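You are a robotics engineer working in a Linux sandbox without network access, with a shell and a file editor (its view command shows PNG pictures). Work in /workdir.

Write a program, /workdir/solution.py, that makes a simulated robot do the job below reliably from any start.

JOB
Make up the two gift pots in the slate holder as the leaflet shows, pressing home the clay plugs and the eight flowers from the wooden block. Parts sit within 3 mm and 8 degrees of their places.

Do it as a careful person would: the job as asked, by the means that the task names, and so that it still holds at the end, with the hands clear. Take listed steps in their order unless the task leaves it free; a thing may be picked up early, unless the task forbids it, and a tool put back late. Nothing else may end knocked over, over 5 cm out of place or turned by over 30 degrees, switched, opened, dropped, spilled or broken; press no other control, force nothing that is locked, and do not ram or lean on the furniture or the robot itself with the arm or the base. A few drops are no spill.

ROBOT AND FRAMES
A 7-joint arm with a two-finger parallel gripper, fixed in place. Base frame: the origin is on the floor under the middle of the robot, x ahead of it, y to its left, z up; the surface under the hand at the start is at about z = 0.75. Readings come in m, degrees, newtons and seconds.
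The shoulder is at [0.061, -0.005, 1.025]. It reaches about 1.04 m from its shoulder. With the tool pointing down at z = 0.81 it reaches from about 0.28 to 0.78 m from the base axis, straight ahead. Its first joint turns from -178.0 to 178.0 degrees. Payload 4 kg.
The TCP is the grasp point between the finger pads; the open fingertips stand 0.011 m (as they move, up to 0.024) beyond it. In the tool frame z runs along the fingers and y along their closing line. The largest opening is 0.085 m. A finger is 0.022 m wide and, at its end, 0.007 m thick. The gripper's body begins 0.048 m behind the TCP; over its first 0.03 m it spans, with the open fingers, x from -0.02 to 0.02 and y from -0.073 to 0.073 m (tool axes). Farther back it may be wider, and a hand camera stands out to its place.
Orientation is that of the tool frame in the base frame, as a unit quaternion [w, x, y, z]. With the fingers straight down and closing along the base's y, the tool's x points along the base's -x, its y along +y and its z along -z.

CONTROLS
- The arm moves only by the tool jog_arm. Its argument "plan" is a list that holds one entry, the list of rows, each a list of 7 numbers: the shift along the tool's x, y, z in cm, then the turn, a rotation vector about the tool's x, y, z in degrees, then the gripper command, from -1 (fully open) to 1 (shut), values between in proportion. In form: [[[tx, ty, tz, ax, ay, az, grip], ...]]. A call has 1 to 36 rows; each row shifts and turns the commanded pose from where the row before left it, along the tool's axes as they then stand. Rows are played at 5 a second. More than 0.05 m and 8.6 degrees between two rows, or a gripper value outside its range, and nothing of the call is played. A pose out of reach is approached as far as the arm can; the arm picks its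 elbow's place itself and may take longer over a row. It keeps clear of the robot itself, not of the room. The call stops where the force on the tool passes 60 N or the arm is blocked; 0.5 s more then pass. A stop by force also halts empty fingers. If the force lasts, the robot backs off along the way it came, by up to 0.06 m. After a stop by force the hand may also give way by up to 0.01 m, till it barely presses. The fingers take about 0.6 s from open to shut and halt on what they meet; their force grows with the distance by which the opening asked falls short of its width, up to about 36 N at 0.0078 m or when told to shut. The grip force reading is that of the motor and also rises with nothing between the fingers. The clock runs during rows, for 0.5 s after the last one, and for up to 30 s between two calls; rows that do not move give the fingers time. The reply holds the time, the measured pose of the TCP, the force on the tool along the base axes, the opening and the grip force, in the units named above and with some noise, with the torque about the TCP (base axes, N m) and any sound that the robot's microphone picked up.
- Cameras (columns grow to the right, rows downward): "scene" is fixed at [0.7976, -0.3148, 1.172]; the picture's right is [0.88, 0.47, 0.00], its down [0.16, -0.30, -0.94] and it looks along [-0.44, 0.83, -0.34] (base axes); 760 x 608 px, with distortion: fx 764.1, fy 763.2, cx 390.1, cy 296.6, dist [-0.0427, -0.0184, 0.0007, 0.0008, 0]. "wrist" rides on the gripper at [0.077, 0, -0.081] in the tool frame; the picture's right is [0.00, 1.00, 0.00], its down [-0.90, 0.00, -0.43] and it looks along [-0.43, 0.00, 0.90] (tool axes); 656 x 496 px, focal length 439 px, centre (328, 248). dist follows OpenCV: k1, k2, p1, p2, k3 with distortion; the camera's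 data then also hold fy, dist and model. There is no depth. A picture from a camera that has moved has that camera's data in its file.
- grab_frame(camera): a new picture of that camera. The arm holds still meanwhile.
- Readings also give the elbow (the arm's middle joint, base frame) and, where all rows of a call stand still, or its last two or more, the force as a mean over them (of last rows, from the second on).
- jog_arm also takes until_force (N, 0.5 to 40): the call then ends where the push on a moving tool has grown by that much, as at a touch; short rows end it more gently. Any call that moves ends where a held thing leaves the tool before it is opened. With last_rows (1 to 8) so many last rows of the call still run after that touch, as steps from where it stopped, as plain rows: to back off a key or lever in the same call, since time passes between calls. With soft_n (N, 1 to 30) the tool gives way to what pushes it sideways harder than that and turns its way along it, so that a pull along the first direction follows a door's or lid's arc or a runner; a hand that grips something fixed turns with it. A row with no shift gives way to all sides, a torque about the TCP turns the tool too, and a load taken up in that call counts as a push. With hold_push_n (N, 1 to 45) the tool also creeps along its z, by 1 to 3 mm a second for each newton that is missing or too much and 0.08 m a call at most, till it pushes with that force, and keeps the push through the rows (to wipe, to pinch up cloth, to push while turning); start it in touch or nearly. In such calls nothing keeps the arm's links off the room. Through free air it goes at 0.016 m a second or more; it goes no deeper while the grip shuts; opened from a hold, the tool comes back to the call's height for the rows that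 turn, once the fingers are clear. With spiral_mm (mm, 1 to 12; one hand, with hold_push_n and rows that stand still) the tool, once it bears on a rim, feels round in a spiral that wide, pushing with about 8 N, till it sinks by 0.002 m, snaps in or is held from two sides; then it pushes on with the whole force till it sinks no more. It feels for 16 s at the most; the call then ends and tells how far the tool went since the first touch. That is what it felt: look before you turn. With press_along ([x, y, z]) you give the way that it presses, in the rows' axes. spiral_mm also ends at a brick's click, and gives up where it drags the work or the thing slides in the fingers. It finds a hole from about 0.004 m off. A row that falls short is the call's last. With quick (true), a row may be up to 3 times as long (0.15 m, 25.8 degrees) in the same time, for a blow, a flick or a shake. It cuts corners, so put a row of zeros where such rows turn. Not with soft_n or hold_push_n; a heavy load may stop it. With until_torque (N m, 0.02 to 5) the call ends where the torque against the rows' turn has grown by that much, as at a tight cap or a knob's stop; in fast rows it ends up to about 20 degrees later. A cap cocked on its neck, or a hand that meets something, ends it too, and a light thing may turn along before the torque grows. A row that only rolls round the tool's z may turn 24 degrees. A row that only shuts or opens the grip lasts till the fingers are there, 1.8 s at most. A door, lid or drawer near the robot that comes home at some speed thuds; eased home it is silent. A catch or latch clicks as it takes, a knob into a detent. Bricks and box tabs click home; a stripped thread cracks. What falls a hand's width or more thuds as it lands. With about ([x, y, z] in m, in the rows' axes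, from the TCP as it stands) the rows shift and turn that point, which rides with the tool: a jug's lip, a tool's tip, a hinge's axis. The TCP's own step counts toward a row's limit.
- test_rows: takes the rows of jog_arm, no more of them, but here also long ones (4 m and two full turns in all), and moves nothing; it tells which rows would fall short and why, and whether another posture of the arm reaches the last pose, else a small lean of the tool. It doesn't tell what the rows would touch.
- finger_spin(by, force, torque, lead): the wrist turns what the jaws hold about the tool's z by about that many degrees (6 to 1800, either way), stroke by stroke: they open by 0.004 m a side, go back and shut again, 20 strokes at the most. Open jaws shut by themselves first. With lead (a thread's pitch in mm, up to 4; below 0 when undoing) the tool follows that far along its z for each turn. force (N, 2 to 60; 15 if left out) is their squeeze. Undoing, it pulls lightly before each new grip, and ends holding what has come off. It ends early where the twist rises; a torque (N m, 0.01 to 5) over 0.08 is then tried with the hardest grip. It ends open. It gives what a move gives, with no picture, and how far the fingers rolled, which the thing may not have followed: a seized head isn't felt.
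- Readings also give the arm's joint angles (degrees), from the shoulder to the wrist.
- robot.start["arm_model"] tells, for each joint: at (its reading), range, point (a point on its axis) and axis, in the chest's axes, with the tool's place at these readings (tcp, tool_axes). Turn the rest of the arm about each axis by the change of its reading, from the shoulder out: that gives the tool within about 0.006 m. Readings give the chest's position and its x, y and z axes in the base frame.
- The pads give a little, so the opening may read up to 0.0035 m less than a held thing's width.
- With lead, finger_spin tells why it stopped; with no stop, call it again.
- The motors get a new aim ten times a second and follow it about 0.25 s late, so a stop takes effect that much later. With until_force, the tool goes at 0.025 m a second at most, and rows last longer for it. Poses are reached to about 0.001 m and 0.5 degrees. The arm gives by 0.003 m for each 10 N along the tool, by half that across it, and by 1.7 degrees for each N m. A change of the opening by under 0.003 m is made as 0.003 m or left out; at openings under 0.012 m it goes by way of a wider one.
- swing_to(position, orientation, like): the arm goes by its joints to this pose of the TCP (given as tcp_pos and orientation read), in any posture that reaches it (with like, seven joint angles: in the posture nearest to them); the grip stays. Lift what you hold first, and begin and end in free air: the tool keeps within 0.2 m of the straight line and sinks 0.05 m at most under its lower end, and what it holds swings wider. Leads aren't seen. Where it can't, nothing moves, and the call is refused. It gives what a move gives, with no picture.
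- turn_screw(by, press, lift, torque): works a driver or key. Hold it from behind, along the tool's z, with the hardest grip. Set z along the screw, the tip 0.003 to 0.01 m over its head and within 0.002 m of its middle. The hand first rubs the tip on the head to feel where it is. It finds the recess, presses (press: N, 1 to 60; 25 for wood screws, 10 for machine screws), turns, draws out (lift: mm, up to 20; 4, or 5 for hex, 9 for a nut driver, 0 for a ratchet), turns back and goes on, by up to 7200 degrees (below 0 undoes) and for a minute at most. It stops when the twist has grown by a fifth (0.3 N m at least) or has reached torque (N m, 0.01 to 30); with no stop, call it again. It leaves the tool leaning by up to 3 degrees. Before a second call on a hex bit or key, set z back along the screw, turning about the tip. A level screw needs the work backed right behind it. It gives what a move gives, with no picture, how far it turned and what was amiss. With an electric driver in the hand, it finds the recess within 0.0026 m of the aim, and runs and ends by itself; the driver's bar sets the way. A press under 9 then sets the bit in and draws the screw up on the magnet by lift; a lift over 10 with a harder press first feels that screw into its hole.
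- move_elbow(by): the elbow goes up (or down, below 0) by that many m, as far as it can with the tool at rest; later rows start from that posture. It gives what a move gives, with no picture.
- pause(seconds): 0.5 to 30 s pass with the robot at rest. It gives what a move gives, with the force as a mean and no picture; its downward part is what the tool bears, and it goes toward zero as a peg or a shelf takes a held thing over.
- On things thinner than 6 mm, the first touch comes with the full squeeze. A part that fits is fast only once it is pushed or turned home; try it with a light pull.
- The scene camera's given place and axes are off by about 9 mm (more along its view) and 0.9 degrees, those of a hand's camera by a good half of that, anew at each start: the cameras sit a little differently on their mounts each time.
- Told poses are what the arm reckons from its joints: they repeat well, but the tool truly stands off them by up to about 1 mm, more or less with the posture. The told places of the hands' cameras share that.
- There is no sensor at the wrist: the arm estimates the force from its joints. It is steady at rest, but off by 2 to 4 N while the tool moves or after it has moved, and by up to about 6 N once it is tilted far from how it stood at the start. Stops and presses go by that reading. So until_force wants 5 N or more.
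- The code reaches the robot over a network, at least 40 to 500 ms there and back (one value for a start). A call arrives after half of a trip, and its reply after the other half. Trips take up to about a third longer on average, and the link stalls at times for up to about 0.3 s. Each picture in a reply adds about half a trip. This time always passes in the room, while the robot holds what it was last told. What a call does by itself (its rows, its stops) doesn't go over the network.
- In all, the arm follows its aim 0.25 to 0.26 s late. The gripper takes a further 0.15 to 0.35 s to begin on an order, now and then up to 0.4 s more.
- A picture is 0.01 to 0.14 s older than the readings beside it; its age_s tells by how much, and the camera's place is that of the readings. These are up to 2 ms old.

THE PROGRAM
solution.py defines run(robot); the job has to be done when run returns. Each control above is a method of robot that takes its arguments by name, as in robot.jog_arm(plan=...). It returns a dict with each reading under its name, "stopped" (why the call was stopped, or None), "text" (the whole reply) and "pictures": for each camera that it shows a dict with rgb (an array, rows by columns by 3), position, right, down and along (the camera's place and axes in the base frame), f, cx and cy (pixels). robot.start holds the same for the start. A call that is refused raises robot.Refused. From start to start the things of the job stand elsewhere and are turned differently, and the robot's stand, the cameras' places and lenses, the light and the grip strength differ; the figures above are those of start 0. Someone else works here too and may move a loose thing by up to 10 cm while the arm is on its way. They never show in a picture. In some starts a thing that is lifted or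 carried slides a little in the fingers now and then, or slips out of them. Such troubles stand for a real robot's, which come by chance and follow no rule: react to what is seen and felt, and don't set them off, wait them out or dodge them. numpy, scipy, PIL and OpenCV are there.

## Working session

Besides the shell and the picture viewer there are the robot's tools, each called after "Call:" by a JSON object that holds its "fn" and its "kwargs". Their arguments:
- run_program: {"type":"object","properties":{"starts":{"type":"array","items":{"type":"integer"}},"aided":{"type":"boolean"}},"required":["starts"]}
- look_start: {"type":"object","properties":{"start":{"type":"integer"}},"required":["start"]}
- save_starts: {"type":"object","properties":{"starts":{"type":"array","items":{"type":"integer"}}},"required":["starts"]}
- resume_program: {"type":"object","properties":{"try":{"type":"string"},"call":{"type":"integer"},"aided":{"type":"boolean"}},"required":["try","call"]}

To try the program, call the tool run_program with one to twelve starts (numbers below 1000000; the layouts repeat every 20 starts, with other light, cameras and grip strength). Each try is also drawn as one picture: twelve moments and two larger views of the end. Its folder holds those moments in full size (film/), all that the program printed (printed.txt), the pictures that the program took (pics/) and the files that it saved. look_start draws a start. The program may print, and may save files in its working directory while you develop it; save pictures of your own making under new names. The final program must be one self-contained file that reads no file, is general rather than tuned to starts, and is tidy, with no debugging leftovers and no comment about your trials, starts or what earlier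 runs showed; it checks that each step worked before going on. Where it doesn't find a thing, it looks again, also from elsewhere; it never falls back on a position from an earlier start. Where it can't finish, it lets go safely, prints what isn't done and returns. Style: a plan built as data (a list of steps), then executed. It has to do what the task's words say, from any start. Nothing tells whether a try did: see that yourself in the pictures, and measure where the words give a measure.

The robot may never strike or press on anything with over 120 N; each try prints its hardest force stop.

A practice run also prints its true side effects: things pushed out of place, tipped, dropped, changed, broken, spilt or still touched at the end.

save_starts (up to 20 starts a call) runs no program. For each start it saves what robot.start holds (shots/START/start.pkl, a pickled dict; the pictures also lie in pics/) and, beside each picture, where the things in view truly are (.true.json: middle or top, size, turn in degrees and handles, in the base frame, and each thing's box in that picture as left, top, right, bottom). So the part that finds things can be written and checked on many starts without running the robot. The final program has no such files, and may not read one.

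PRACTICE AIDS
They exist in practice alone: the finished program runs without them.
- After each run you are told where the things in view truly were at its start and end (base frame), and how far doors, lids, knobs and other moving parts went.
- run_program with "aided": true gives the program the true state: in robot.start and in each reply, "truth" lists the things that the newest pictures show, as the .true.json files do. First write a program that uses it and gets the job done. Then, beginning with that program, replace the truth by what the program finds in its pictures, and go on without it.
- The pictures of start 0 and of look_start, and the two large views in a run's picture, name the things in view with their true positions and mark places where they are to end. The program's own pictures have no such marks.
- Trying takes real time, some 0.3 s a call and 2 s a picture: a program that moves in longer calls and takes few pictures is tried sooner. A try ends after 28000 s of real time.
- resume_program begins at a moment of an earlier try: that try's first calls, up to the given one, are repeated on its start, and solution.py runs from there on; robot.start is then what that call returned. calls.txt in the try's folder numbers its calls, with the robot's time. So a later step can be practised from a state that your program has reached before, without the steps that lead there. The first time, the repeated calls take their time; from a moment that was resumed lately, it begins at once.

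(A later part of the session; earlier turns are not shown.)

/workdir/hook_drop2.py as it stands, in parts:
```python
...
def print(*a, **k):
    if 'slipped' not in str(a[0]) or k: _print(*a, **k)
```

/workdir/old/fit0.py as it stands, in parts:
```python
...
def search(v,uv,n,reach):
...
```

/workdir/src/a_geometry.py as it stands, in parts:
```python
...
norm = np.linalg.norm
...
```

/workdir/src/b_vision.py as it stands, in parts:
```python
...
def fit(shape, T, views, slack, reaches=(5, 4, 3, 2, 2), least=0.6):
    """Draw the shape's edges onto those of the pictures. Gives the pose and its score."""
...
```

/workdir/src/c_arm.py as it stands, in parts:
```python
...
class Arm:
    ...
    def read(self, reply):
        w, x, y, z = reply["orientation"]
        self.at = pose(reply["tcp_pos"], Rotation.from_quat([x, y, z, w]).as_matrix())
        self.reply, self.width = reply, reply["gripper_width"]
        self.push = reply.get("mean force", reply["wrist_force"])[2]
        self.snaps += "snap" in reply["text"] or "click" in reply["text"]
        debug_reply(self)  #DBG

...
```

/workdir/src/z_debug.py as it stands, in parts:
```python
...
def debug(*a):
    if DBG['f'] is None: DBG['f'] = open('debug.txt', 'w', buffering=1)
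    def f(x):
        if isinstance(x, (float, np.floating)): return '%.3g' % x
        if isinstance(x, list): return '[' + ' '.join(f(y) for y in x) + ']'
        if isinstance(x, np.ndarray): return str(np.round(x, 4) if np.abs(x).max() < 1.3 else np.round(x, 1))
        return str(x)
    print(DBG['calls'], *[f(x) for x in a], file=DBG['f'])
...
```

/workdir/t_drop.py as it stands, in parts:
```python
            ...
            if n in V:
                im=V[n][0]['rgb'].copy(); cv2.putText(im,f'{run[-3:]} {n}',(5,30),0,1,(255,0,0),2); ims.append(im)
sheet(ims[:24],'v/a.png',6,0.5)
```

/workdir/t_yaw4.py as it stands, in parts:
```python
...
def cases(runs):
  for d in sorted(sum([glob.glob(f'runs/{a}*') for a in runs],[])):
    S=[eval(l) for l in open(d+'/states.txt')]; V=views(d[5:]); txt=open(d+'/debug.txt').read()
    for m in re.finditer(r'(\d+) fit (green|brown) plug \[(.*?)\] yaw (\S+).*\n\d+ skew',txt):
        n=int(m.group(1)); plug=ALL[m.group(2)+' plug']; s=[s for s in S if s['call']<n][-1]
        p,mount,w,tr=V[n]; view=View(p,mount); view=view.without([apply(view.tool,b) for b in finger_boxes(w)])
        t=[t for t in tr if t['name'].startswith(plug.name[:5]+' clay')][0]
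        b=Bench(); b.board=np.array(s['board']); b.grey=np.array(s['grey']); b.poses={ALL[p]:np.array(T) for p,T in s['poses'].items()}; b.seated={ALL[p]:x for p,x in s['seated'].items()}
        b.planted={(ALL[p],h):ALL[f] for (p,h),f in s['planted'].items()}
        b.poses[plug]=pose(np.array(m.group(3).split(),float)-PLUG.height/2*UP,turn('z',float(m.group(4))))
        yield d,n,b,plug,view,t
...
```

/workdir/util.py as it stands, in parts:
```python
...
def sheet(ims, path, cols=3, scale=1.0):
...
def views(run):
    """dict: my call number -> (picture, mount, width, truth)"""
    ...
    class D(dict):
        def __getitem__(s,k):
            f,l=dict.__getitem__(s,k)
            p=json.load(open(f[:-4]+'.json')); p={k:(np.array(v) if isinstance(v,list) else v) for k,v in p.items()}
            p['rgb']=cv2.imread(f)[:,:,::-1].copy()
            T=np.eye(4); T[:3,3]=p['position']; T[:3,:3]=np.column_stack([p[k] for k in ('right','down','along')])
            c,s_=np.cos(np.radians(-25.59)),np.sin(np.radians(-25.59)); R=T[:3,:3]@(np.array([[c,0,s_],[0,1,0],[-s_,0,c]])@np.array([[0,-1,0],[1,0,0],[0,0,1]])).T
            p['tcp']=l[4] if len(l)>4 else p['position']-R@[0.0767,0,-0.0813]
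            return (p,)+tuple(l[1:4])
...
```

Call:
{"fn": "run_program", "kwargs": {"starts": [145,146,147,148,149,150], "aided": true}}

```text
start 145: the program ran to its end; ended at 1605 s after 855 calls; force stops 0; side effects: none; picture: runs/058_start145/film.png
truly, at the start (base frame, m): slate pot holder middle [0.419, 0.043, 0.774], turned -82.0 degrees; white gift pot middle [0.456, 0.404, 0.776], turned 180.0 degrees; blue gift pot middle [0.309, 0.287, 0.786], turned -60.0 degrees; green clay plug middle [0.613, 0.154, 0.788], turned 151.0 degrees; wired bunny tail middle [0.393, -0.202, 0.801], turned -90.0 degrees; wired bunny tail middle [0.443, -0.262, 0.801], turned -90.0 degrees; wired bunny tail middle [0.493, -0.203, 0.801], turned -90.0 degrees; wired cotton boll middle [0.542, -0.262, 0.815], turned -90.0 degrees; brown clay plug middle [0.365, 0.412, 0.772], turned -108.0 degrees; wired statice sprig middle [0.393, -0.262, 0.798], turned -90.0 degrees; wired statice sprig middle [0.443, -0.202, 0.798], turned -90.0 degrees; wired statice sprig middle [0.493, -0.262, 0.798], turned -90.0 degrees; wired straw flower middle [0.542, -0.202, 0.814], turned -90.0 degrees; statice sprig middle [0.591, 0.499, 0.793], turned 180.0 degrees; grey project board middle [0.469, 0.018, 0.754], turned -90.0 degrees
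truly, at the end (base frame, m): slate pot holder middle [0.419, 0.043, 0.774], turned -82.0 degrees; white gift pot middle [0.413, 0.095, 0.796], turned 124.0 degrees; blue gift pot middle [0.425, -0.008, 0.796], turned -115.0 degrees; green clay plug middle [0.413, 0.095, 0.802], turned 156.0 degrees; wired bunny tail middle [0.419, 0.108, 0.854], turned -20.0 degrees; wired bunny tail middle [0.421, 0.082, 0.854], turned -107.0 degrees; wired bunny tail middle [0.398, 0.093, 0.854], turned 44.0 degrees; wired cotton boll middle [0.413, 0.095, 0.869], turned -96.0 degrees; brown clay plug middle [0.425, -0.008, 0.802], turned 156.0 degrees; wired statice sprig middle [0.431, 0.006, 0.851], turned -75.0 degrees; wired statice sprig middle [0.434, -0.02, 0.851], turned -122.0 degrees; wired statice sprig middle [0.41, -0.009, 0.851], turned 167.0 degrees; wired straw flower middle [0.425, -0.008, 0.868], turned 132.0 degrees; grey project board middle [0.469, 0.018, 0.754], turned -90.0 degrees; flower block middle [0.468, -0.232, 0.771], turned -90.0 degrees; gift pot pair leaflet middle [0.765, 0.0, 0.883], turned -90.0 degrees
bunny tail into the green plug, back right: the bunny tail does not stand in its hole
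Not done: []

start 146: the program ran to its end; ended at 1749 s after 962 calls; force stops 0; side effects: none; picture: runs/058_start146/film.png
truly, at the start (base frame, m): slate pot holder middle [0.411, 0.434, 0.774], turned -59.0 degrees; white gift pot middle [0.24, 0.365, 0.786], turned 133.0 degrees; blue gift pot middle [0.226, 0.745, 0.786], turned 81.0 degrees; green clay plug middle [0.128, 0.542, 0.788], turned 12.0 degrees; wired bunny tail middle [0.462, 0.236, 0.801], turned -42.0 degrees; wired bunny tail middle [0.54, 0.232, 0.801], turned -42.0 degrees; wired bunny tail middle [0.53, 0.31, 0.801], turned -42.0 degrees; wired cotton boll middle [0.606, 0.306, 0.815], turned -42.0 degrees; brown clay plug middle [0.348, 0.605, 0.788], turned -138.0 degrees; wired statice sprig middle [0.507, 0.195, 0.798], turned -42.0 degrees; wired statice sprig middle [0.496, 0.273, 0.798], turned -42.0 degrees; wired statice sprig middle [0.573, 0.269, 0.798], turned -42.0 degrees; wired straw flower middle [0.562, 0.346, 0.814], turned -42.0 degrees; grey project board middle [0.349, 0.439, 0.754], turned -42.0 degrees; flower block middle [0.534, 0.271, 0.771], turned -42.0 degrees
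truly, at the end (base frame, m): slate pot holder middle [0.411, 0.435, 0.774], turned -59.0 degrees; white gift pot middle [0.386, 0.479, 0.796], turned 133.0 degrees; blue gift pot middle [0.438, 0.391, 0.796], turned 52.0 degrees; green clay plug middle [0.386, 0.479, 0.802], turned -60.0 degrees; wired bunny tail middle [0.399, 0.472, 0.854], turned -8.0 degrees; wired bunny tail middle [0.373, 0.472, 0.854], turned -9.0 degrees; wired bunny tail middle [0.386, 0.494, 0.854], turned -95.0 degrees; wired cotton boll middle [0.386, 0.479, 0.869], turned 21.0 degrees; brown clay plug middle [0.438, 0.391, 0.802], turned 180.0 degrees; wired statice sprig middle [0.475, 0.305, 0.764], turned -52.0 degrees; wired statice sprig middle [0.451, 0.384, 0.851], turned -56.0 degrees; wired statice sprig middle [0.494, 0.341, 0.764], turned 136.0 degrees; wired straw flower middle [0.438, 0.391, 0.868], turned 112.0 degrees; grey project board middle [0.349, 0.439, 0.754], turned -42.0 degrees; flower block middle [0.534, 0.271, 0.771], turned -42.0 degrees; gift pot pair leaflet middle [0.576, 0.647, 0.883], turned -45.0 degrees
bunny tail into the green plug, back right: the bunny tail stood askew in its hole
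statice into the brown plug, front: the fingers did not get the statice sprig
statice into the brown plug, back left: the fingers did not get the statice sprig
Not done: ['statice into the brown plug, front', 'statice into the brown plug, back left']

start 147: the program ran to its end; ended at 2499 s after 1259 calls; force stops 0; side effects: none; picture: runs/058_start147/film.png
truly, at the start (base frame, m): slate pot holder middle [0.573, 0.009, 0.774], turned -109.0 degrees; white gift pot middle [0.385, 0.079, 0.786], turned -131.0 degrees; blue gift pot middle [0.304, 0.219, 0.786], turned 112.0 degrees; green clay plug middle [0.345, 0.329, 0.788], turned -60.0 degrees; wired bunny tail middle [0.39, -0.231, 0.801], turned -90.0 degrees; wired bunny tail middle [0.44, -0.291, 0.801], turned -90.0 degrees; wired bunny tail middle [0.49, -0.231, 0.801], turned -90.0 degrees; wired cotton boll middle [0.539, -0.29, 0.815], turned -90.0 degrees; brown clay plug middle [0.563, 0.285, 0.788], turned 45.0 degrees; wired statice sprig middle [0.39, -0.291, 0.798], turned -90.0 degrees; wired statice sprig middle [0.44, -0.231, 0.798], turned -90.0 degrees; wired statice sprig middle [0.49, -0.29, 0.798], turned -90.0 degrees; wired straw flower middle [0.539, -0.23, 0.814], turned -90.0 degrees; grey project board middle [0.465, -0.01, 0.754], turned -90.0 degrees; gift pot pair leaflet middle [0.765, -0.05, 0.883], turned -90.0 degrees; flower block middle [0.465, -0.26, 0.771], turned -90.0 degrees
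truly, at the end (base frame, m): slate pot holder middle [0.573, 0.009, 0.774], turned -109.0 degrees; white gift pot middle [0.592, 0.059, 0.796], turned -124.0 degrees; blue gift pot middle [0.556, -0.039, 0.796], turned 63.0 degrees; green clay plug middle [0.592, 0.059, 0.802], turned -97.0 degrees; wired bunny tail middle [0.484, -0.195, 0.763], turned -79.0 degrees; wired bunny tail middle [0.597, 0.045, 0.854], turned 44.0 degrees; wired bunny tail middle [0.577, 0.061, 0.854], turned -105.0 degrees; wired cotton boll middle [0.671, 0.131, 0.756], turned 12.0 degrees; brown clay plug middle [0.556, -0.039, 0.802], turned 10.0 degrees; wired statice sprig middle [0.541, -0.034, 0.851], turned -163.0 degrees; wired statice sprig middle [0.567, -0.029, 0.851], turned 20.0 degrees; wired statice sprig middle [0.558, -0.054, 0.851], turned 108.0 degrees; wired straw flower middle [0.556, -0.039, 0.868], turned 152.0 degrees; grey project board middle [0.465, -0.01, 0.754], turned -90.0 degrees; gift pot pair leaflet middle [0.772, -0.052, 0.883], turned -92.0 degrees; flower block middle [0.465, -0.26, 0.771], turned -90.0 degrees
bunny tail into the green plug, front: the fingers did not get the bunny tail
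bunny tail into the green plug, front: the stem of the bunny tail did not hang as it should
bunny tail into the green plug, front: the bunny tail stood askew in its hole
bunny tail into the green plug, back left: the fingers did not get the bunny tail
bunny tail into the green plug, back left: the fingers did not get the bunny tail
bunny tail into the green plug, back right: something is in the way to the bunny tail
bunny tail into the green plug, back right: the fingers did not get the bunny tail
bunny tail into the green plug, back right: something is in the way to the bunny tail
bunny tail into the green plug, back right: something is in the way to the bunny tail
bunny tail into the green plug, back right: the fingers did not get the bunny tail
statice into the brown plug, back left: the statice sprig is not to be seen
statice into the brown plug, back right: the statice sprig stood askew in its hole
cotton boll into the green plug, middle: the fingers did not get the cotton boll
cotton boll into the green plug, middle: the fingers did not get the cotton boll
cotton boll into the green plug, middle: the fingers did not get the cotton boll
cotton boll into the green plug, middle: something is in the way to the cotton boll
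cotton boll into the green plug, middle: the fingers did not get the cotton boll
straw flower into the brown plug, middle: the straw flower stood askew in its hole
Not done: ['bunny tail into the green plug, back right', 'cotton boll into the green plug, middle']

start 148: the program ran to its end; ended at 2931 s after 1305 calls; force stops 0; side effects: none; picture: runs/058_start148/film.png
truly, at the start (base frame, m): slate pot holder middle [0.448, 0.384, 0.774], turned -35.0 degrees; white gift pot middle [0.446, 0.564, 0.786], turned -28.0 degrees; blue gift pot middle [0.242, 0.373, 0.786], turned -72.0 degrees; green clay plug middle [0.262, 0.517, 0.788], turned 156.0 degrees; wired bunny tail middle [0.51, 0.184, 0.801], turned -45.0 degrees; wired bunny tail middle [0.587, 0.177, 0.801], turned -45.0 degrees; wired bunny tail middle [0.58, 0.255, 0.801], turned -45.0 degrees; wired cotton boll middle [0.657, 0.247, 0.815], turned -45.0 degrees; brown clay plug middle [0.086, 0.559, 0.788], turned 136.0 degrees; wired statice sprig middle [0.552, 0.142, 0.798], turned -45.0 degrees; wired statice sprig middle [0.544, 0.219, 0.798], turned -45.0 degrees; wired statice sprig middle [0.623, 0.212, 0.798], turned -45.0 degrees; wired straw flower middle [0.614, 0.289, 0.814], turned -45.0 degrees; flower block middle [0.583, 0.216, 0.771], turned -45.0 degrees; grey project board middle [0.407, 0.393, 0.754], turned -45.0 degrees
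truly, at the end (base frame, m): slate pot holder middle [0.448, 0.384, 0.774], turned -35.0 degrees; white gift pot middle [0.405, 0.414, 0.796], turned -32.0 degrees; blue gift pot middle [0.489, 0.354, 0.796], turned -108.0 degrees; green clay plug middle [0.405, 0.414, 0.802], turned -157.0 degrees; wired bunny tail middle [0.399, 0.427, 0.854], turned -109.0 degrees; wired bunny tail middle [0.42, 0.412, 0.854], turned 31.0 degrees; wired bunny tail middle [0.546, 0.262, 0.763], turned -40.0 degrees; wired cotton boll middle [0.405, 0.414, 0.869], turned 60.0 degrees; brown clay plug middle [0.489, 0.354, 0.802], turned 83.0 degrees; wired statice sprig middle [0.483, 0.224, 0.765], turned 54.0 degrees; wired statice sprig middle [0.504, 0.352, 0.851], turned 123.0 degrees; wired statice sprig middle [0.483, 0.367, 0.851], turned -101.0 degrees; wired straw flower middle [0.489, 0.354, 0.868], turned 16.0 degrees; grey project board middle [0.407, 0.393, 0.754], turned -45.0 degrees; flower block middle [0.588, 0.212, 0.771], turned -43.0 degrees; gift pot pair leaflet middle [0.647, 0.576, 0.883], turned -45.0 degrees
bunny tail into the green plug, front: the fingers did not get the bunny tail
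bunny tail into the green plug, front: the fingers did not get the bunny tail
bunny tail into the green plug, back left: the fingers did not get the bunny tail
bunny tail into the green plug, back left: the fingers did not get the bunny tail
statice into the brown plug, front: the fingers did not get the statice sprig
straw flower into the brown plug, middle: the stem of the straw flower did not hang as it should
Not done: ['bunny tail into the green plug, back left', 'statice into the brown plug, front']

start 149: the program ran to its end; ended at 1447 s after 750 calls; force stops 5, the hardest at 76 N; side effects: none; picture: runs/058_start149/film.png
truly, at the start (base frame, m): slate pot holder middle [0.255, 0.55, 0.774], turned -45.0 degrees; white gift pot middle [0.026, 0.618, 0.786], turned -4.0 degrees; blue gift pot middle [0.187, 0.738, 0.786], turned 38.0 degrees; green clay plug middle [0.109, 0.498, 0.788], turned -42.0 degrees; wired bunny tail middle [0.329, 0.313, 0.801], turned -45.0 degrees; wired bunny tail middle [0.407, 0.306, 0.801], turned -45.0 degrees; wired bunny tail middle [0.4, 0.383, 0.801], turned -45.0 degrees; wired cotton boll middle [0.477, 0.375, 0.815], turned -45.0 degrees; brown clay plug middle [0.214, 0.445, 0.788], turned 65.0 degrees; wired statice sprig middle [0.371, 0.27, 0.798], turned -45.0 degrees; wired statice sprig middle [0.364, 0.348, 0.798], turned -45.0 degrees; wired statice sprig middle [0.442, 0.341, 0.798], turned -45.0 degrees; wired straw flower middle [0.433, 0.418, 0.814], turned -45.0 degrees; flower block middle [0.403, 0.344, 0.771], turned -45.0 degrees
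truly, at the end (base frame, m): slate pot holder middle [0.255, 0.55, 0.774], turned -45.0 degrees; white gift pot middle [0.219, 0.588, 0.796], turned -16.0 degrees; blue gift pot middle [0.291, 0.513, 0.796], turned 22.0 degrees; green clay plug middle [0.219, 0.588, 0.802], turned -42.0 degrees; wired bunny tail middle [0.315, 0.441, 0.763], turned 95.0 degrees; wired bunny tail middle [0.209, 0.576, 0.854], turned 57.0 degrees; wired bunny tail middle [0.234, 0.585, 0.854], turned 173.0 degrees; wired cotton boll middle [0.219, 0.588, 0.869], turned -81.0 degrees; brown clay plug middle [0.291, 0.513, 0.802], turned 74.0 degrees; wired statice sprig middle [0.288, 0.527, 0.851], turned 51.0 degrees; wired statice sprig middle [0.349, 0.428, 0.785], turned -73.0 degrees; wired statice sprig middle [0.28, 0.502, 0.851], turned 113.0 degrees; wired straw flower middle [0.291, 0.513, 0.868], turned 82.0 degrees; grey project board middle [0.226, 0.522, 0.754], turned -45.0 degrees; flower block middle [0.375, 0.378, 0.771], turned -53.0 degrees; gift pot pair leaflet middle [0.47, 0.682, 0.883], turned -45.0 degrees
bunny tail into the green plug, back left: the arm was stopped on its way
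bunny tail into the green plug, back left: the board's edge is out of reach
bunny tail into the green plug, back left: the board's edge is out of reach
bunny tail into the green plug, back left: the board's edge is out of reach
bunny tail into the green plug, back left: the board's edge is out of reach
statice into the brown plug, back right: the fingers did not get the statice sprig
statice into the brown plug, back right: the fingers did not get the statice sprig
statice into the brown plug, back right: the fingers did not get the statice sprig
statice into the brown plug, back right: the fingers did not get the statice sprig
statice into the brown plug, back right: the fingers did not get the statice sprig
Not done: ['bunny tail into the green plug, back left', 'statice into the brown plug, back right']

start 150: the program ran to its end; ended at 1440 s after 752 calls; force stops 0; side effects: none; picture: runs/058_start150/film.png
truly, at the start (base frame, m): slate pot holder middle [0.236, 0.545, 0.774], turned 40.0 degrees; white gift pot middle [0.008, 0.685, 0.786], turned -174.0 degrees; blue gift pot middle [0.404, 0.653, 0.786], turned 7.0 degrees; green clay plug middle [0.31, 0.439, 0.788], turned 112.0 degrees; wired bunny tail middle [0.431, 0.341, 0.801], turned -41.0 degrees; wired bunny tail middle [0.509, 0.339, 0.801], turned -41.0 degrees; wired bunny tail middle [0.497, 0.416, 0.801], turned -41.0 degrees; wired cotton boll middle [0.574, 0.413, 0.815], turned -41.0 degrees; brown clay plug middle [0.413, 0.432, 0.788], turned 127.0 degrees; wired statice sprig middle [0.476, 0.301, 0.798], turned -41.0 degrees; wired statice sprig middle [0.463, 0.379, 0.798], turned -41.0 degrees; wired statice sprig middle [0.542, 0.376, 0.798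], turned -41.0 degrees; wired straw flower middle [0.529, 0.453, 0.814], turned -41.0 degrees; grey project board middle [0.315, 0.543, 0.754], turned -41.0 degrees
truly, at the end (base frame, m): slate pot holder middle [0.236, 0.546, 0.774], turned 41.0 degrees; white gift pot middle [0.198, 0.513, 0.796], turned -177.0 degrees; blue gift pot middle [0.275, 0.581, 0.796], turned 17.0 degrees; green clay plug middle [0.198, 0.513, 0.802], turned 162.0 degrees; wired bunny tail middle [0.203, 0.527, 0.854], turned -40.0 degrees; wired bunny tail middle [0.208, 0.502, 0.854], turned -27.0 degrees; wired bunny tail middle [0.184, 0.51, 0.854], turned 3.0 degrees; wired cotton boll middle [0.198, 0.513, 0.869], turned 34.0 degrees; brown clay plug middle [0.275, 0.581, 0.802], turned 161.0 degrees; wired statice sprig middle [0.26, 0.578, 0.851], turned 94.0 degrees; wired statice sprig middle [0.28, 0.595, 0.851], turned 141.0 degrees; wired statice sprig middle [0.285, 0.57, 0.851], turned 94.0 degrees; wired straw flower middle [0.275, 0.581, 0.868], turned -174.0 degrees; grey project board middle [0.315, 0.543, 0.754], turned -41.0 degrees; flower block middle [0.502, 0.377, 0.771], turned -41.0 degrees; gift pot pair leaflet middle [0.541, 0.753, 0.883], turned -45.0 degrees
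Not done: []
```

```bash
cd /workdir && cat > seg.py <<'E'
import sys,re
run,a,b=sys.argv[1],int(sys.argv[2]),int(sys.argv[3]); pat=sys.argv[4] if len(sys.argv)>4 else '.'
for l in open(f'runs/{run}/debug.txt'):
    m=re.match(r'(\d+) ',l)
    if m and a<=int(m[1])<=b and re.search(pat,l):
        l=re.sub(r'stopped in row (\d+): the force on the tool changed.*',r'TOUCH \1',l.rstrip()).replace(' sprig','').replace(' tail','').replace('0.000115','0')
        l=re.sub(r'change \[0 0 0\] 0 ','',l)
        print(re.sub(' +',' ',l)[:200])
E
grep -n "SETBACK\|passed\|60 N" runs/058_start149/debug.txt | cut -c1-260 | head -30
```

```text
205:124 SETBACK the bunny tail slipped out of the fingers
338:217 SETBACK the bunny tail slipped out of the fingers
392:257   jog 501 [504.9 246.8 834.4] F [-2.6 -5 1.9] w 13.2 g 9.9 J [23 93 50 63 36] stops so far: 1, the hardest at 60 N stopped in row 9: the force on the tool passed its limit at 60 N (the readings are from after the stop); the commanded pose is now the me
393:257 SETBACK the arm was stopped on its way
394:258   jog 503 [505.5 246.9 950.6] F [-2 -3.7 1.4] w 13.2 g 10.2 J [24 93 51 70 46] stops so far: 1, the hardest at 60 N
398:259   jog 510 [466.7 227.  951.9] F [-0.3 0.4 0.2] w 13.2 g 9.9 J [ 14 116 -26  30  44] stops so far: 1, the hardest at 60 N
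401:261   jog 518 [501.4 245.3 830.3] F [2.1 -4.4 18.1] w 13.2 g 10.7 J [22 93 50 63 35] stops so far: 1, the hardest at 60 N
402:262   jog 519 [502.4 247.2 831.9] F [3.5 -5.8 36] w 13.2 g 10.3 J [22 94 51 63 35] stops so far: 1, the hardest at 60 N
403:263   jog 520 [504.9 247.9 828.4] F [-2.5 -1.2 1.1] w 13.2 g 10.5 J [22 94 51 62 35] stops so far: 2, the hardest at 71 N stopped in row 2: the force on the tool passed its limit at 71 N (the readings are from after the stop); the commanded pose is now the
404:263 SETBACK the board's edge is out of reach
414:269   jog 538 [505.2 250.  828.1] F [-1.7 -0.8 3.7] w 13.2 g 10 J [20 93 52 63 35] stops so far: 3, the hardest at 71 N stopped in row 2: the force on the tool passed its limit at 69 N (the readings are from after the stop); the commanded pose is now the m
415:269 SETBACK the board's edge is out of reach
425:275   jog 557 [502.7 253.7 825.7] F [-2.5 -3 6] w 13.2 g 10.5 J [18 94 53 62 34] stops so far: 4, the hardest at 76 N stopped in row 2: the force on the tool passed its limit at 76 N (the readings are from after the stop); the commanded pose is now the mea
426:275 SETBACK the board's edge is out of reach
439:284   jog 582 [502.1 244.7 828.6] F [-2.6 -3.5 1] w 13.2 g 10.5 J [23 95 50 61 36] stops so far: 5, the hardest at 76 N stopped in row 2: the force on the tool passed its limit at 65 N (the readings are from after the stop); the commanded pose is now the m
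440:284 SETBACK the board's edge is out of reach
477:308 SETBACK the bunny tail slipped out of the fingers
579:375 SETBACK the statice sprig slipped out of the fingers
733:485 SETBACK the statice sprig slipped out of the fingers
834:551 SETBACK the statice sprig slipped out of the fingers
853:562 SETBACK the fingers did not get the statice sprig
872:573 SETBACK the fingers did not get the statice sprig
891:584 SETBACK the fingers did not get the statice sprig
910:595 SETBACK the fingers did not get the statice sprig
936:610 SETBACK the fingers did not get the statice sprig
959:625 SETBACK the cotton boll slipped out of the fingers
1061:692 SETBACK the straw flower slipped out of the fingers
```

```bash
cd /workdir && python3 seg.py 058_start149 228 264 | grep -v "direct" | cut -c1-170; python3 -c "
from util import *
V=views('058_start149'); ims=[]
for n in (256,260):
    if n not in V: n=min(V,key=lambda k:abs(k-n))
    im=V[n][0]['rgb'].copy(); cv2.putText(im,str(n),(5,30),0,1,(255,0,0),2); ims.append(im)
ims.append(cv2.imread(sorted(glob.glob('runs/058_start149/pics/*_scene.png'))[0])[:,:,::-1])
sheet(ims,'v/a.png',3,0.8)"; ls runs/058_start149/film
```

```text
228 fit slate holder [0.2549 0.5496 0.7721] yaw -45.3 tilt 0.1 score 0.825 err [-0.1 -0.4 -1.9] -0.292 0
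228 head [0 0 0]
229 jog 429 [ 299.6 564.6 1052.5] F [1 -2.9 0.2] w 84.9 g 0 J [-22 78 19 53 -21]
229 choose [0.2197 0.5207 1.073 ] roll 2.05 lean 25 gap 0.179 cost 0.0558
230 jog 432 [ 220. 520.4 1073.8] F [0.4 -1.4 -0.8] w 84.9 g 0 J [-30 88 12 52 -7]
231 choose [0.2359 0.354 1.073 ] roll -3.58 lean 25 gap 0.227 cost 0.0457
232 jog 435 [ 236.3 354. 1072.8] F [-0.4 -1.5 -0.4] w 84.9 g 0 J [-25 111 -2 48 -1]
233 choose [0.38 0.4412 1.073 ] roll -9.04 lean 25 gap 0.195 cost 0.0737
234 jog 438 [ 380. 441.4 1072.4] F [0.6 -2.5 0.9] w 84.9 g 0.1 J [-22 88 16 52 -22]
235 fit bunny [0.3461 0.4609 0.777 ] yaw 110.8 tilt 114.8 score 0.873 err [-0.9 -0.1 -1] 29.8 117
235 choose [0.2915 0.4828 0.9307] roll -4.38 lean 25 gap 0.0786 cost 0.0444
236 jog 442 [291.6 482.4 931. ] F [-0.8 -2 0.9] w 84.9 g 0 J [-20 106 26 28 -29]
237 choose [0.2965 0.3692 0.9307] roll 2.65 lean 25 gap 0.0833 cost 0.0504
238 jog 446 [297.7 369.3 930.4] F [-1.1 -1.5 0.4] w 84.9 g 0 J [-28 123 18 20 -14]
239 choose [0.3942 0.4184 0.9307] roll -6.38 lean 25 gap 0.0614 cost 0.0781
240 jog 449 [393.4 418.8 930.9] F [-1.6 -1.8 1.9] w 84.9 g 0.1 J [-16 107 23 27 -28]
241 fit bunny [0.3459 0.4611 0.7773] yaw 112.1 tilt 116.2 score 0.932 err [-1.1 0.1 -0.7] -28.9 117
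241 ways [(1.4, 13.3) (10.6, 3.0) (33.2, 22.0)] tilt 0
242 jog 452 [393.4 418.9 930.9] F [-1.6 -1.8 1.9] w 25.5 g 0 J [-16 107 23 27 -28]
243 jog 458 [366.4 451.7 853.1] F [-1.1 -0.3 -0.2] w 25.5 g 0 J [-47 80 39 66 73]
244 jog 459 [366.9 452.3 833.2] F [-0.4 -1.2 0.7] w 25.5 g 0.1 J [-46 81 40 63 72]
245 jog 462 [367.1 452.2 782.6] F [1.1 -3.6 0.5] w 25.5 g 0.1 J [-43 83 43 58 70]
245 centre -0.292
246 jog 465 [367.1 452.2 783. ] F [0.3 -3.3 1.4] w 13.2 g 10.1 J [-43 83 43 58 70]
247 jog 466 [367.1 452.1 813. ] F [-1.5 -1.5 0.3] w 13.2 g 10.4 J [-46 82 42 61 70]
248 hold bunny [55.7 0.1 -10.5] truth in hand [22 0.2 4.9] mine [23 0 5.7] tilt 117
248 choose [0.4933 0.2532 0.8024] roll 105 lean 70.3 gap -0.0248 cost 98.9
248 choose [0.4681 0.228 0.953 ] roll 15.8 lean 25 gap 0.0854 cost 0.504
249 jog 473 [466.7 226.7 952.1] F [-1.6 -1.5 1.2] w 13.2 g 10.3 J [-35 115 4 27 15]
250 hold bunny [55.7 0.1 -10.5] truth in hand [22.9 -0.1 5.4] mine [23 0 5.7] tilt 142
250 swivel 116 0 [0.4924 0.2527 0.8023] [0.4995 0.2456 0.8023] [0.4726 0.2726 0.8317] 70.3
251 jog 480 [500.8 248.3 832.2] F [-0.4 -4.5 22.3] w 13.2 g 10.1 J [-20 92 75 89 23]
252 jog 482 [488.2 257.4 993.5] F [-2.1 -2.4 0.7] w 13.2 g 9.9 J [-21 90 71 100 36]
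253 jog 485 [ 499.4 246. 1004.2] F [-2.3 -5 1.9] w 13.2 g 10.4 J [26 93 52 75 50]
254 jog 488 [501.3 247.7 830.4] F [-0.2 -4.3 20.3] w 13.2 g 10.3 J [22 94 50 61 37]
255 jog 493 [452.2 236.7 994.3] F [-0.7 -2.4 0.6] w 13.2 g 9.9 J [ 14 115 -7 32 22]
256 jog 498 [ 499.3 245.7 1004.1] F [-1.3 -2.4 1.4] w 13.2 g 9.9 J [26 93 52 75 50]
257 jog 501 [504.9 246.8 834.4] F [-2.6 -5 1.9] w 13.2 g 9.9 J [23 93 50 63 36] stops so far: 1, the hardest at 60 N stopped in row 9: the force on the tool passed its li
257 SETBACK the arm was stopped on its way
258 jog 503 [505.5 246.9 950.6] F [-2 -3.7 1.4] w 13.2 g 10.2 J [24 93 51 70 46] stops so far: 1, the hardest at 60 N
258 ===== bunny into the green plug, back left
258 choose [0.4924 0.2527 0.8023] roll 105 lean 70.3 gap -0.0249 cost 98.7
258 choose [0.4673 0.2275 0.953 ] roll 15.8 lean 25 gap 0.0855 cost 0.529
259 jog 510 [466.7 227. 951.9] F [-0.3 0.4 0.2] w 13.2 g 9.9 J [ 14 116 -26 30 44] stops so far: 1, the hardest at 60 N
260 hold bunny [55.7 0.1 -10.5] truth in hand [22.9 0.2 5] mine [23 0 5.7] tilt 142
260 swivel 116 0 [0.4919 0.2531 0.8022] [0.499 0.246 0.8022] [0.4721 0.273 0.8316] 70.3
261 jog 518 [501.4 245.3 830.3] F [2.1 -4.4 18.1] w 13.2 g 10.7 J [22 93 50 63 35] stops so far: 1, the hardest at 60 N
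262 jog 519 [502.4 247.2 831.9] F [3.5 -5.8 36] w 13.2 g 10.3 J [22 94 51 63 35] stops so far: 1, the hardest at 60 N
263 jog 520 [504.9 247.9 828.4] F [-2.5 -1.2 1.1] w 13.2 g 10.5 J [22 94 51 62 35] stops so far: 2, the hardest at 71 N stopped in row 2: the force on the tool passed its
263 SETBACK the board's edge is out of reach
264 jog 522 [503.2 248.7 949.9] F [-3.6 -3.4 0.6] w 13.2 g 9.8 J [22 94 52 70 46] stops so far: 2, the hardest at 71 N
264 ===== bunny into the green plug, back left
264 choose [0.4919 0.2531 0.8022] roll 105 lean 70.3 gap -0.025 cost 98.9
264 choose [0.4742 0.2223 0.953 ] roll 31.8 lean 25 gap 0.0787 cost 0.531
00_0s.png
01_56s.png
02_105s.png
03_154s.png
04_244s.png
05_339s.png
06_529s.png
07_725s.png
08_897s.png
09_1050s.png
10_1296s.png
11_1447s.png
```

View /workdir/v/a.png

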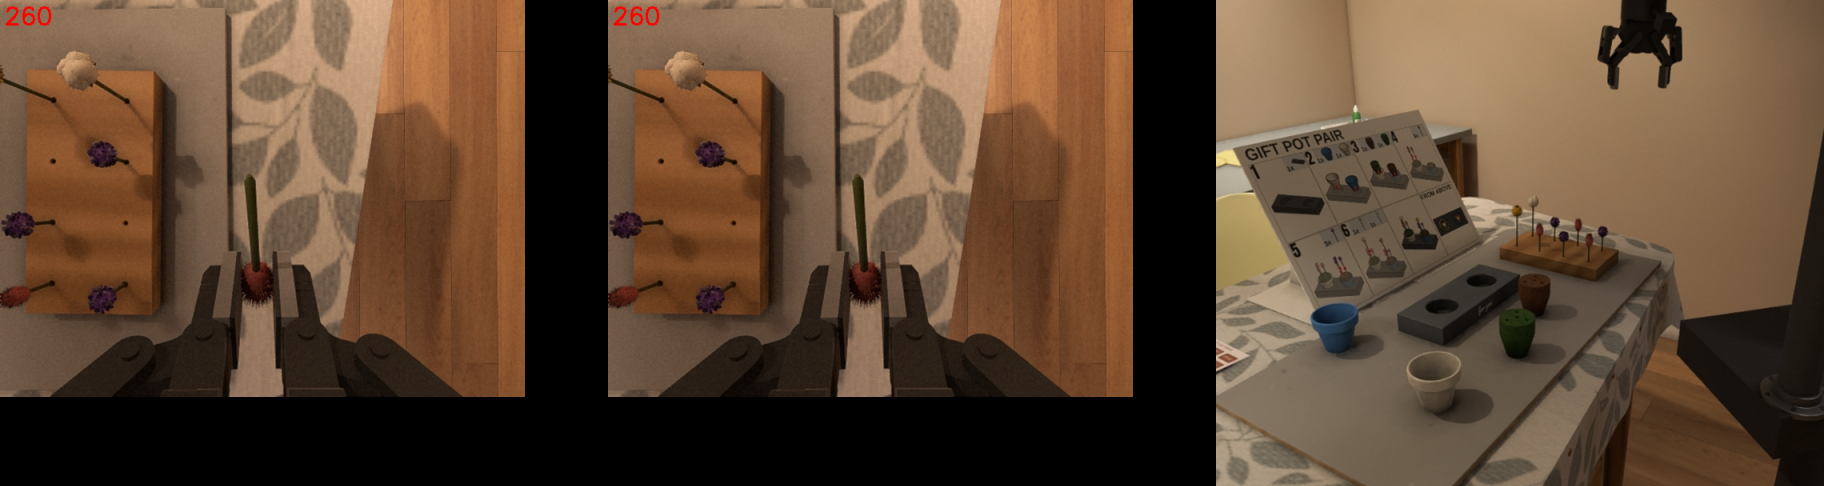

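```bash
cd /workdir && cat > t_fail.py <<'E'
import sys,re
from util import *
ims=[]
for run in sorted(r[5:] for a in sys.argv[1:] for r in glob.glob(f'runs/{a}*')):
    L=open(f'runs/{run}/debug.txt').read().split('\n'); V=views(run); last=None
    for i,l in enumerate(L):
        if re.search('SETBACK (the fingers did not get|something is in the way to) the (bunny|stat|cott|straw)',l):
            j=max(k for k in range(i) if ' ways ' in L[k] or '=====' in L[k])
            if '=====' in L[j]: print(run[-3:],l[:60],'not fallen'); continue
            n=int(L[j].split()[0]); fit=re.sub(r' yaw \S+| score \S+','',L[j-1]); c=fit.split('[')[1].split(']')[0]
            jog=[x for x in L[j:i] if ' jog ' in x]
            print(run[-3:],n,re.sub(' +',' ',fit.split(' ',2)[2].replace(' sprig','').replace(' tail','')),'|',' '.join(re.findall(r'\(([-\d.inf]+),',L[j])),'t',L[j].split()[-1][:4],'|',l.split()[2][:4],'w0',jog[0].split(' w ')[1].split()[0],'w',jog[-1].split(' w ')[1].split()[0],'z',jog[-1].split(']')[0].split()[-1])
            p=np.array(c.split(),float)
            if last is None or np.linalg.norm(p-last)>0.012:
                pic=V[n][0]; q=np.column_stack([pic[k] for k in ('right','down','along')]).T@(p-pic['position']); u,v=(q[:2]/q[2]*pic['f']+[pic['cx'],pic['cy']]).astype(int)
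                im=np.pad(pic['rgb'],((130,130),(130,130),(0,0)))[v:v+260,u:u+260].copy(); cv2.putText(im,f'{run[-3:]} {n}',(5,20),0,0.6,(255,0,0),2); ims.append(im)
            last=p
sheet(ims[:24],'v/a.png',6,1.1)
E
python3 t_fail.py 058 053_start144
```

```text
144 558 statice [0.4407 0.2884 0.7625] tilt 71.5 err [0.7 0.4 -1.5] -29.9 84 |  t 6 | the w0 25.5 w 10 z 795.5
146 454 statice [0.4821 0.3466 0.7896] tilt 66.3 err [0.1 -0.4 1.6] -7.42 71 | 42.7 16.0 32.5 t 18 | the w0 15.3 w 0 z 804.7
146 719 statice [0.4767 0.3059 0.764 ] tilt 77.6 err [0.7 -1.1 0] 24.6 84 | 42.2 54.6 27.2 t 0.00 | the w0 26.7 w 9.9 z 795.4
147 150 bunny [ 0.5454 -0.1646 0.7622] tilt 86.1 err [-0.6 -0.6 -0.8] 3.39 85 | 9.1 8.9 63.9 t 0.00 | the w0 14.9 w 0 z 787.1
147 331 bunny [ 0.559 -0.1336 0.7623] tilt 86.7 err [1 -0.6 -0.7] 8.19 85 | 33.0 11.3 25.7 t 6 | the w0 14.3 w 0 z 786.3
147 360 bunny [ 0.5583 -0.1276 0.7622] tilt 85.3 err [0.3 -0.6 -0.8] 18 85 | 41.8 10.7 25.6 t 6 | the w0 15.1 w 0 z 786.4
147 457 bunny [ 0.4872 -0.1974 0.7732] tilt 110.1 err [0.2 -0.4 -1.8] 10.5 110 | 45.0 46.8 29.2 t 6 | some w0 34.3 w 34.3 z 797.3
147 485 bunny [ 0.4829 -0.1952 0.7619] tilt 87.6 err [0.9 -0.2 -1.1] 10.8 85 | 44.5 49.7 28.8 t 6 | the w0 33.5 w 18.4 z 791.7
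147 516 bunny [ 0.484 -0.196 0.7611] tilt 88.5 err [1 0 -1.9] 7.91 85 | 44.8 50.8 29.3 t 6 | some w0 25.7 w 25.7 z 808.8
147 544 bunny [ 0.4839 -0.1959 0.7615] tilt 87.4 err [0.9 0.1 -1.5] 12.5 85 | 44.7 50.9 29.3 t 6 | some w0 14.3 w 14.3 z 809.4
147 572 bunny [ 0.4841 -0.196 0.7622] tilt 87.7 err [1.1 -0 -0.8] 11.3 85 | 45.2 51.4 29.2 t 6 | the w0 34.3 w 15.7 z 792.3
147 1005 cotton boll [0.6759 0.1415 0.7738] tilt 95.7 err [-0.1 4.5 1.8] 27.9 107 | 45.0 57.1 28.3 t 12 | the w0 33.5 w 15.1 z 792.8
147 1034 cotton boll [0.6761 0.1415 0.775 ] tilt 94.6 err [0.1 4.5 3] 27.3 107 | 46.2 56.4 28.4 t 12 | the w0 33.5 w 15.7 z 793.8
147 1063 cotton boll [0.6761 0.1408 0.7755] tilt 94.0 err [0.1 3.8 3.5] 27.6 107 | 45.0 55.3 28.3 t 12 | the w0 32.7 w 14.9 z 788.1
147 1092 cotton boll [0.6731 0.1376 0.7737] tilt 101.1 err [0.1 2.6 2.7] -26.4 106 | 56.3 46.1 28.2 t 0.00 | some w0 14.3 w 14.3 z 813.3
147 1120 cotton boll [0.6702 0.1356 0.7573] tilt 80.0 err [0.2 5.6 1.3] -14.1 84 | 57.4 63.2 28.5 t 12 | the w0 33.2 w 15.1 z 787.4
148 145 bunny [0.5543 0.2516 0.7887] tilt 77.6 err [1.3 -0.4 2.7] -10.1 80 | 49.7 18.7 26.0 t 12 | the w0 15.2 w 0 z 809.1
148 205 bunny [0.5515 0.2542 0.7858] tilt 78.5 err [1.5 -0.8 -0.2] -12.2 78 | 54.1 13.7 25.7 t 18 | the w0 14.8 w 0 z 806.
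148 360 bunny [0.5369 0.2517 0.7634] tilt 83.9 err [1.9 -0.3 0.4] 6.16 85 | 43.9 52.1 32.8 t 6 | the w0 34.3 w 17.5 z 792.4
148 421 bunny [0.5393 0.2544 0.7631] tilt 83.7 err [2.3 0.4 0.1] 7.38 85 | 44.0 52.2 31.4 t 0.00 | the w0 33.5 w 16 z 793.9
148 716 statice [0.5961 0.2183 0.788 ] tilt 80.1 err [0.1 0.3 -1] -13.4 84 | 36.1 44.8 25.4 t 0.00 | the w0 26.9 w 9.4 z 820.8
149 562 SETBACK the fingers did not get the statice sprig not fallen
149 573 SETBACK the fingers did not get the statice sprig not fallen
149 584 SETBACK the fingers did not get the statice sprig not fallen
149 595 SETBACK the fingers did not get the statice sprig not fallen
149 610 SETBACK the fingers did not get the statice sprig not fallen
```

View /workdir/v/a.png

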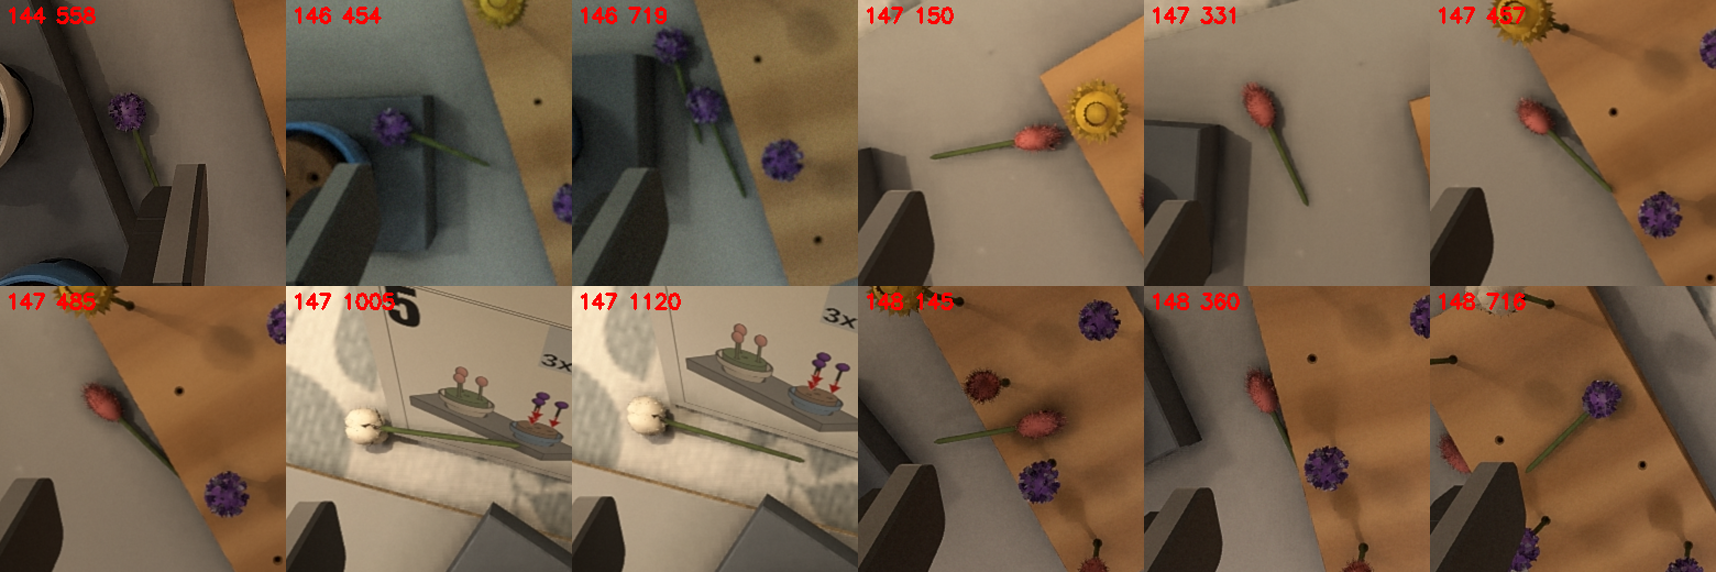

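```bash
cd /workdir && for a in "053_start144 560 563" "058_start146 457 459" "058_start146 722 724" "058_start147 153 155" "058_start147 334 336" "058_start147 363 365" "058_start147 488 490" "058_start147 1008 1010" "058_start148 148 150" "058_start148 208 210" "058_start148 719 721"; do echo "-- $a"; python3 seg.py $a "jog|centre" | sed -e 's/ J \[[^]]*\]//' | cut -c1-110; done; python3 seg.py 058_start149 551 563 "fit|rack|head|choose|SETB|jog" | sed -e 's/ J \[[^]]*\]//; s/stops so far.*//' | cut -c1-140
```

```text
-- 053_start144 560 563
560 jog 1166 [461.9 302. 864. ] F [-0.2 1.5 -0.1] w 25.5 g 0
561 jog 1167 [467. 299.4 843.8] F [-0.3 0.8 -0.4] w 25.5 g 0
562 jog 1170 [462.6 302.3 794.4] F [1.3 0.9 1.1] w 25.5 g 0.1
562 centre -0.0186
563 jog 1173 [462.9 302.4 795.5] F [1.4 1 2.2] w 10 g 0.3
-- 058_start146 457 459
457 jog 835 [485.3 307.9 851.6] F [0.6 0.2 -1.3] w 15.3 g 0.1
458 jog 838 [484.3 322.8 804.8] F [1.8 0.9 1.8] w 15.3 g 0
458 centre -0.436
459 jog 840 [483.8 322.9 804.7] F [1.8 1.2 0.6] w 0 g 16.7
-- 058_start146 722 724
722 jog 1320 [489.3 327.8 842.6] F [0 0.1 0.7] w 26.7 g 0.1
723 jog 1323 [489.4 327.7 792.9] F [1 0.8 0.7] w 26.7 g 0
723 centre -0.404
724 jog 1325 [490.1 328.5 795.4] F [0.8 1.3 3.7] w 9.9 g 2.9
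-- 058_start147 153 155
153 jog 305 [ 552.9 -142.4 833.1] F [-0.9 -0.1 -0.5] w 14.9 g 0.2
154 jog 308 [ 552.6 -142.6 784.2] F [-1.2 -0.3 -0.1] w 14.9 g 0.1
154 centre 0.281
155 jog 312 [ 552.7 -142.4 787.1] F [-1.6 0.3 1.4] w 0 g 28.4 stopped in row 6: the held thing left the tool; 
-- 058_start147 334 336
334 jog 653 [ 528.9 -138.4 834.6] F [-0.5 0.8 -1] w 14.3 g 0
335 jog 656 [ 534.3 -137.3 784.3] F [-1.7 0.5 2.3] w 14.3 g 0
335 centre 0.0116
336 jog 668 [ 535.3 -137.3 786.3] F [-0.6 -0.6 4.5] w 0 g 21.4
-- 058_start147 363 365
363 jog 724 [ 529.4 -136. 834.2] F [0.1 -0.1 -0.7] w 15.1 g 0.1
364 jog 727 [ 533.2 -134.3 784.7] F [-0.1 0.9 -0.5] w 15.1 g 0.1
364 centre 0.371
365 jog 729 [ 533.6 -135.4 786.4] F [0.2 0.6 2.7] w 0 g 32.3
-- 058_start147 488 490
488 jog 979 [ 503.9 -175.1 836.1] F [-0.3 -0.2 -1.1] w 33.5 g 0
489 jog 982 [ 505.5 -180.1 787.6] F [0.1 0.2 2.7] w 33.5 g 0.4
489 centre -0.721
490 jog 984 [ 505.5 -180.3 787.6] F [1 1.1 3.2] w 33.5 g 0.1
490 centre -0.669
-- 058_start147 1008 1010
1008 jog 2001 [648.9 177.3 841. ] F [0.4 -0.6 -1.4] w 33.5 g 0
1009 jog 2004 [659.4 179.3 792.3] F [0.1 -0.8 -0.8] w 33.5 g 0.1
1009 centre 0.167
1010 jog 2006 [659.6 179.2 792.8] F [0.1 -1 -1] w 15.1 g 0.1
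-- 058_start148 148 150
148 jog 333 [538.2 285.2 856.7] F [0.4 1.4 0.2] w 15.2 g 0.1
149 jog 337 [543. 276. 808.6] F [0.6 -0.3 1.2] w 15.2 g 0.1
149 centre -0.482
150 jog 339 [543.4 275.9 809.1] F [0.8 -0.2 0.9] w 0 g 21.4
-- 058_start148 208 210
208 jog 469 [532.2 285.4 853.8] F [-0.4 0.5 1] w 14.8 g 0.1
209 jog 473 [540.7 271.6 805. ] F [1 1.2 0.6] w 14.8 g 0
209 centre 0.0662
210 jog 475 [540.8 271.9 806. ] F [0.5 2.2 1] w 0 g 21.6 stopped in row 6: the held thing left the tool; the c
-- 058_start148 719 721
719 jog 1612 [621.1 209.8 866. ] F [-0.2 0.5 -0.6] w 26.9 g 0.1
720 jog 1616 [621.5 210. 815. ] F [-0.5 0.7 0.6] w 26.9 g 0.1
720 centre -0.324
721 jog 1618 [622.9 208.4 820.8] F [1.1 -0.2 0.2] w 9.4 g 0.2 stopped in row 6: the held thing left the tool; 
551 jog 1079 [328.6 429.9 999.7] F [-1.7 -1.3 -0.3] w 4.8 g 0.1 
551 SETBACK the statice slipped out of the fingers
552 jog 1081 [328.6 429.9 999.7] F [-1.7 -1.3 -0.4] w 25.2 g 0.1 
553 jog 1082 [328.6 429.9 999.7] F [-1.7 -1.3 -0.3] w 25.2 g 0 
554 jog 1084 [328.6 429.9 999.7] F [-1.8 -1.3 -0.3] w 85.2 g 0.1 
554 choose [0.3496 0.3527 1.053 ] roll -5.61 lean 25 gap 0.194 cost 0.0661
555 jog 1087 [ 350. 353.1 1052.8] F [-1 -1.5 0.2] w 85.2 g 0 
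556 fit flower block [0.3754 0.3781 0.7696] yaw 127.4 tilt 0.0 score 0.881 err [0.4 0.1 -1.4] 0.353 0
556 rack [cot str sta]
557 jog 1089 [ 350. 353.1 1052.7] F [-1 -1.5 0.2] w 35.7 g 0.1 
557 choose [0.377 0.4172 0.8385] roll -7.77 lean 0 gap 0.0209 cost 5.88
558 jog 1094 [376.9 417.6 928.8] F [-0.6 -2.8 -0.3] w 35.7 g 0 
559 fit flower block [0.3748 0.378 0.77 ] yaw 127.4 tilt 0.0 score 0.863 err [-0.2 0 -1] 0.374 0
560 jog 1095 [376.9 416.8 888.2] F [-1.2 -1 0] w 35.7 g 0 
561 jog 1098 [376.8 417.1 838.9] F [-1.6 -1.5 0.2] w 35.7 g 0 
562 jog 1101 [376.8 416.9 839.4] F [-0.5 -1.8 0] w 9.3 g 0.1 
562 SETBACK the fingers did not get the statice
563 jog 1102 [376.8 417. 839.4] F [-0.6 -1.7 0.1] w 29.1 g 0 
```

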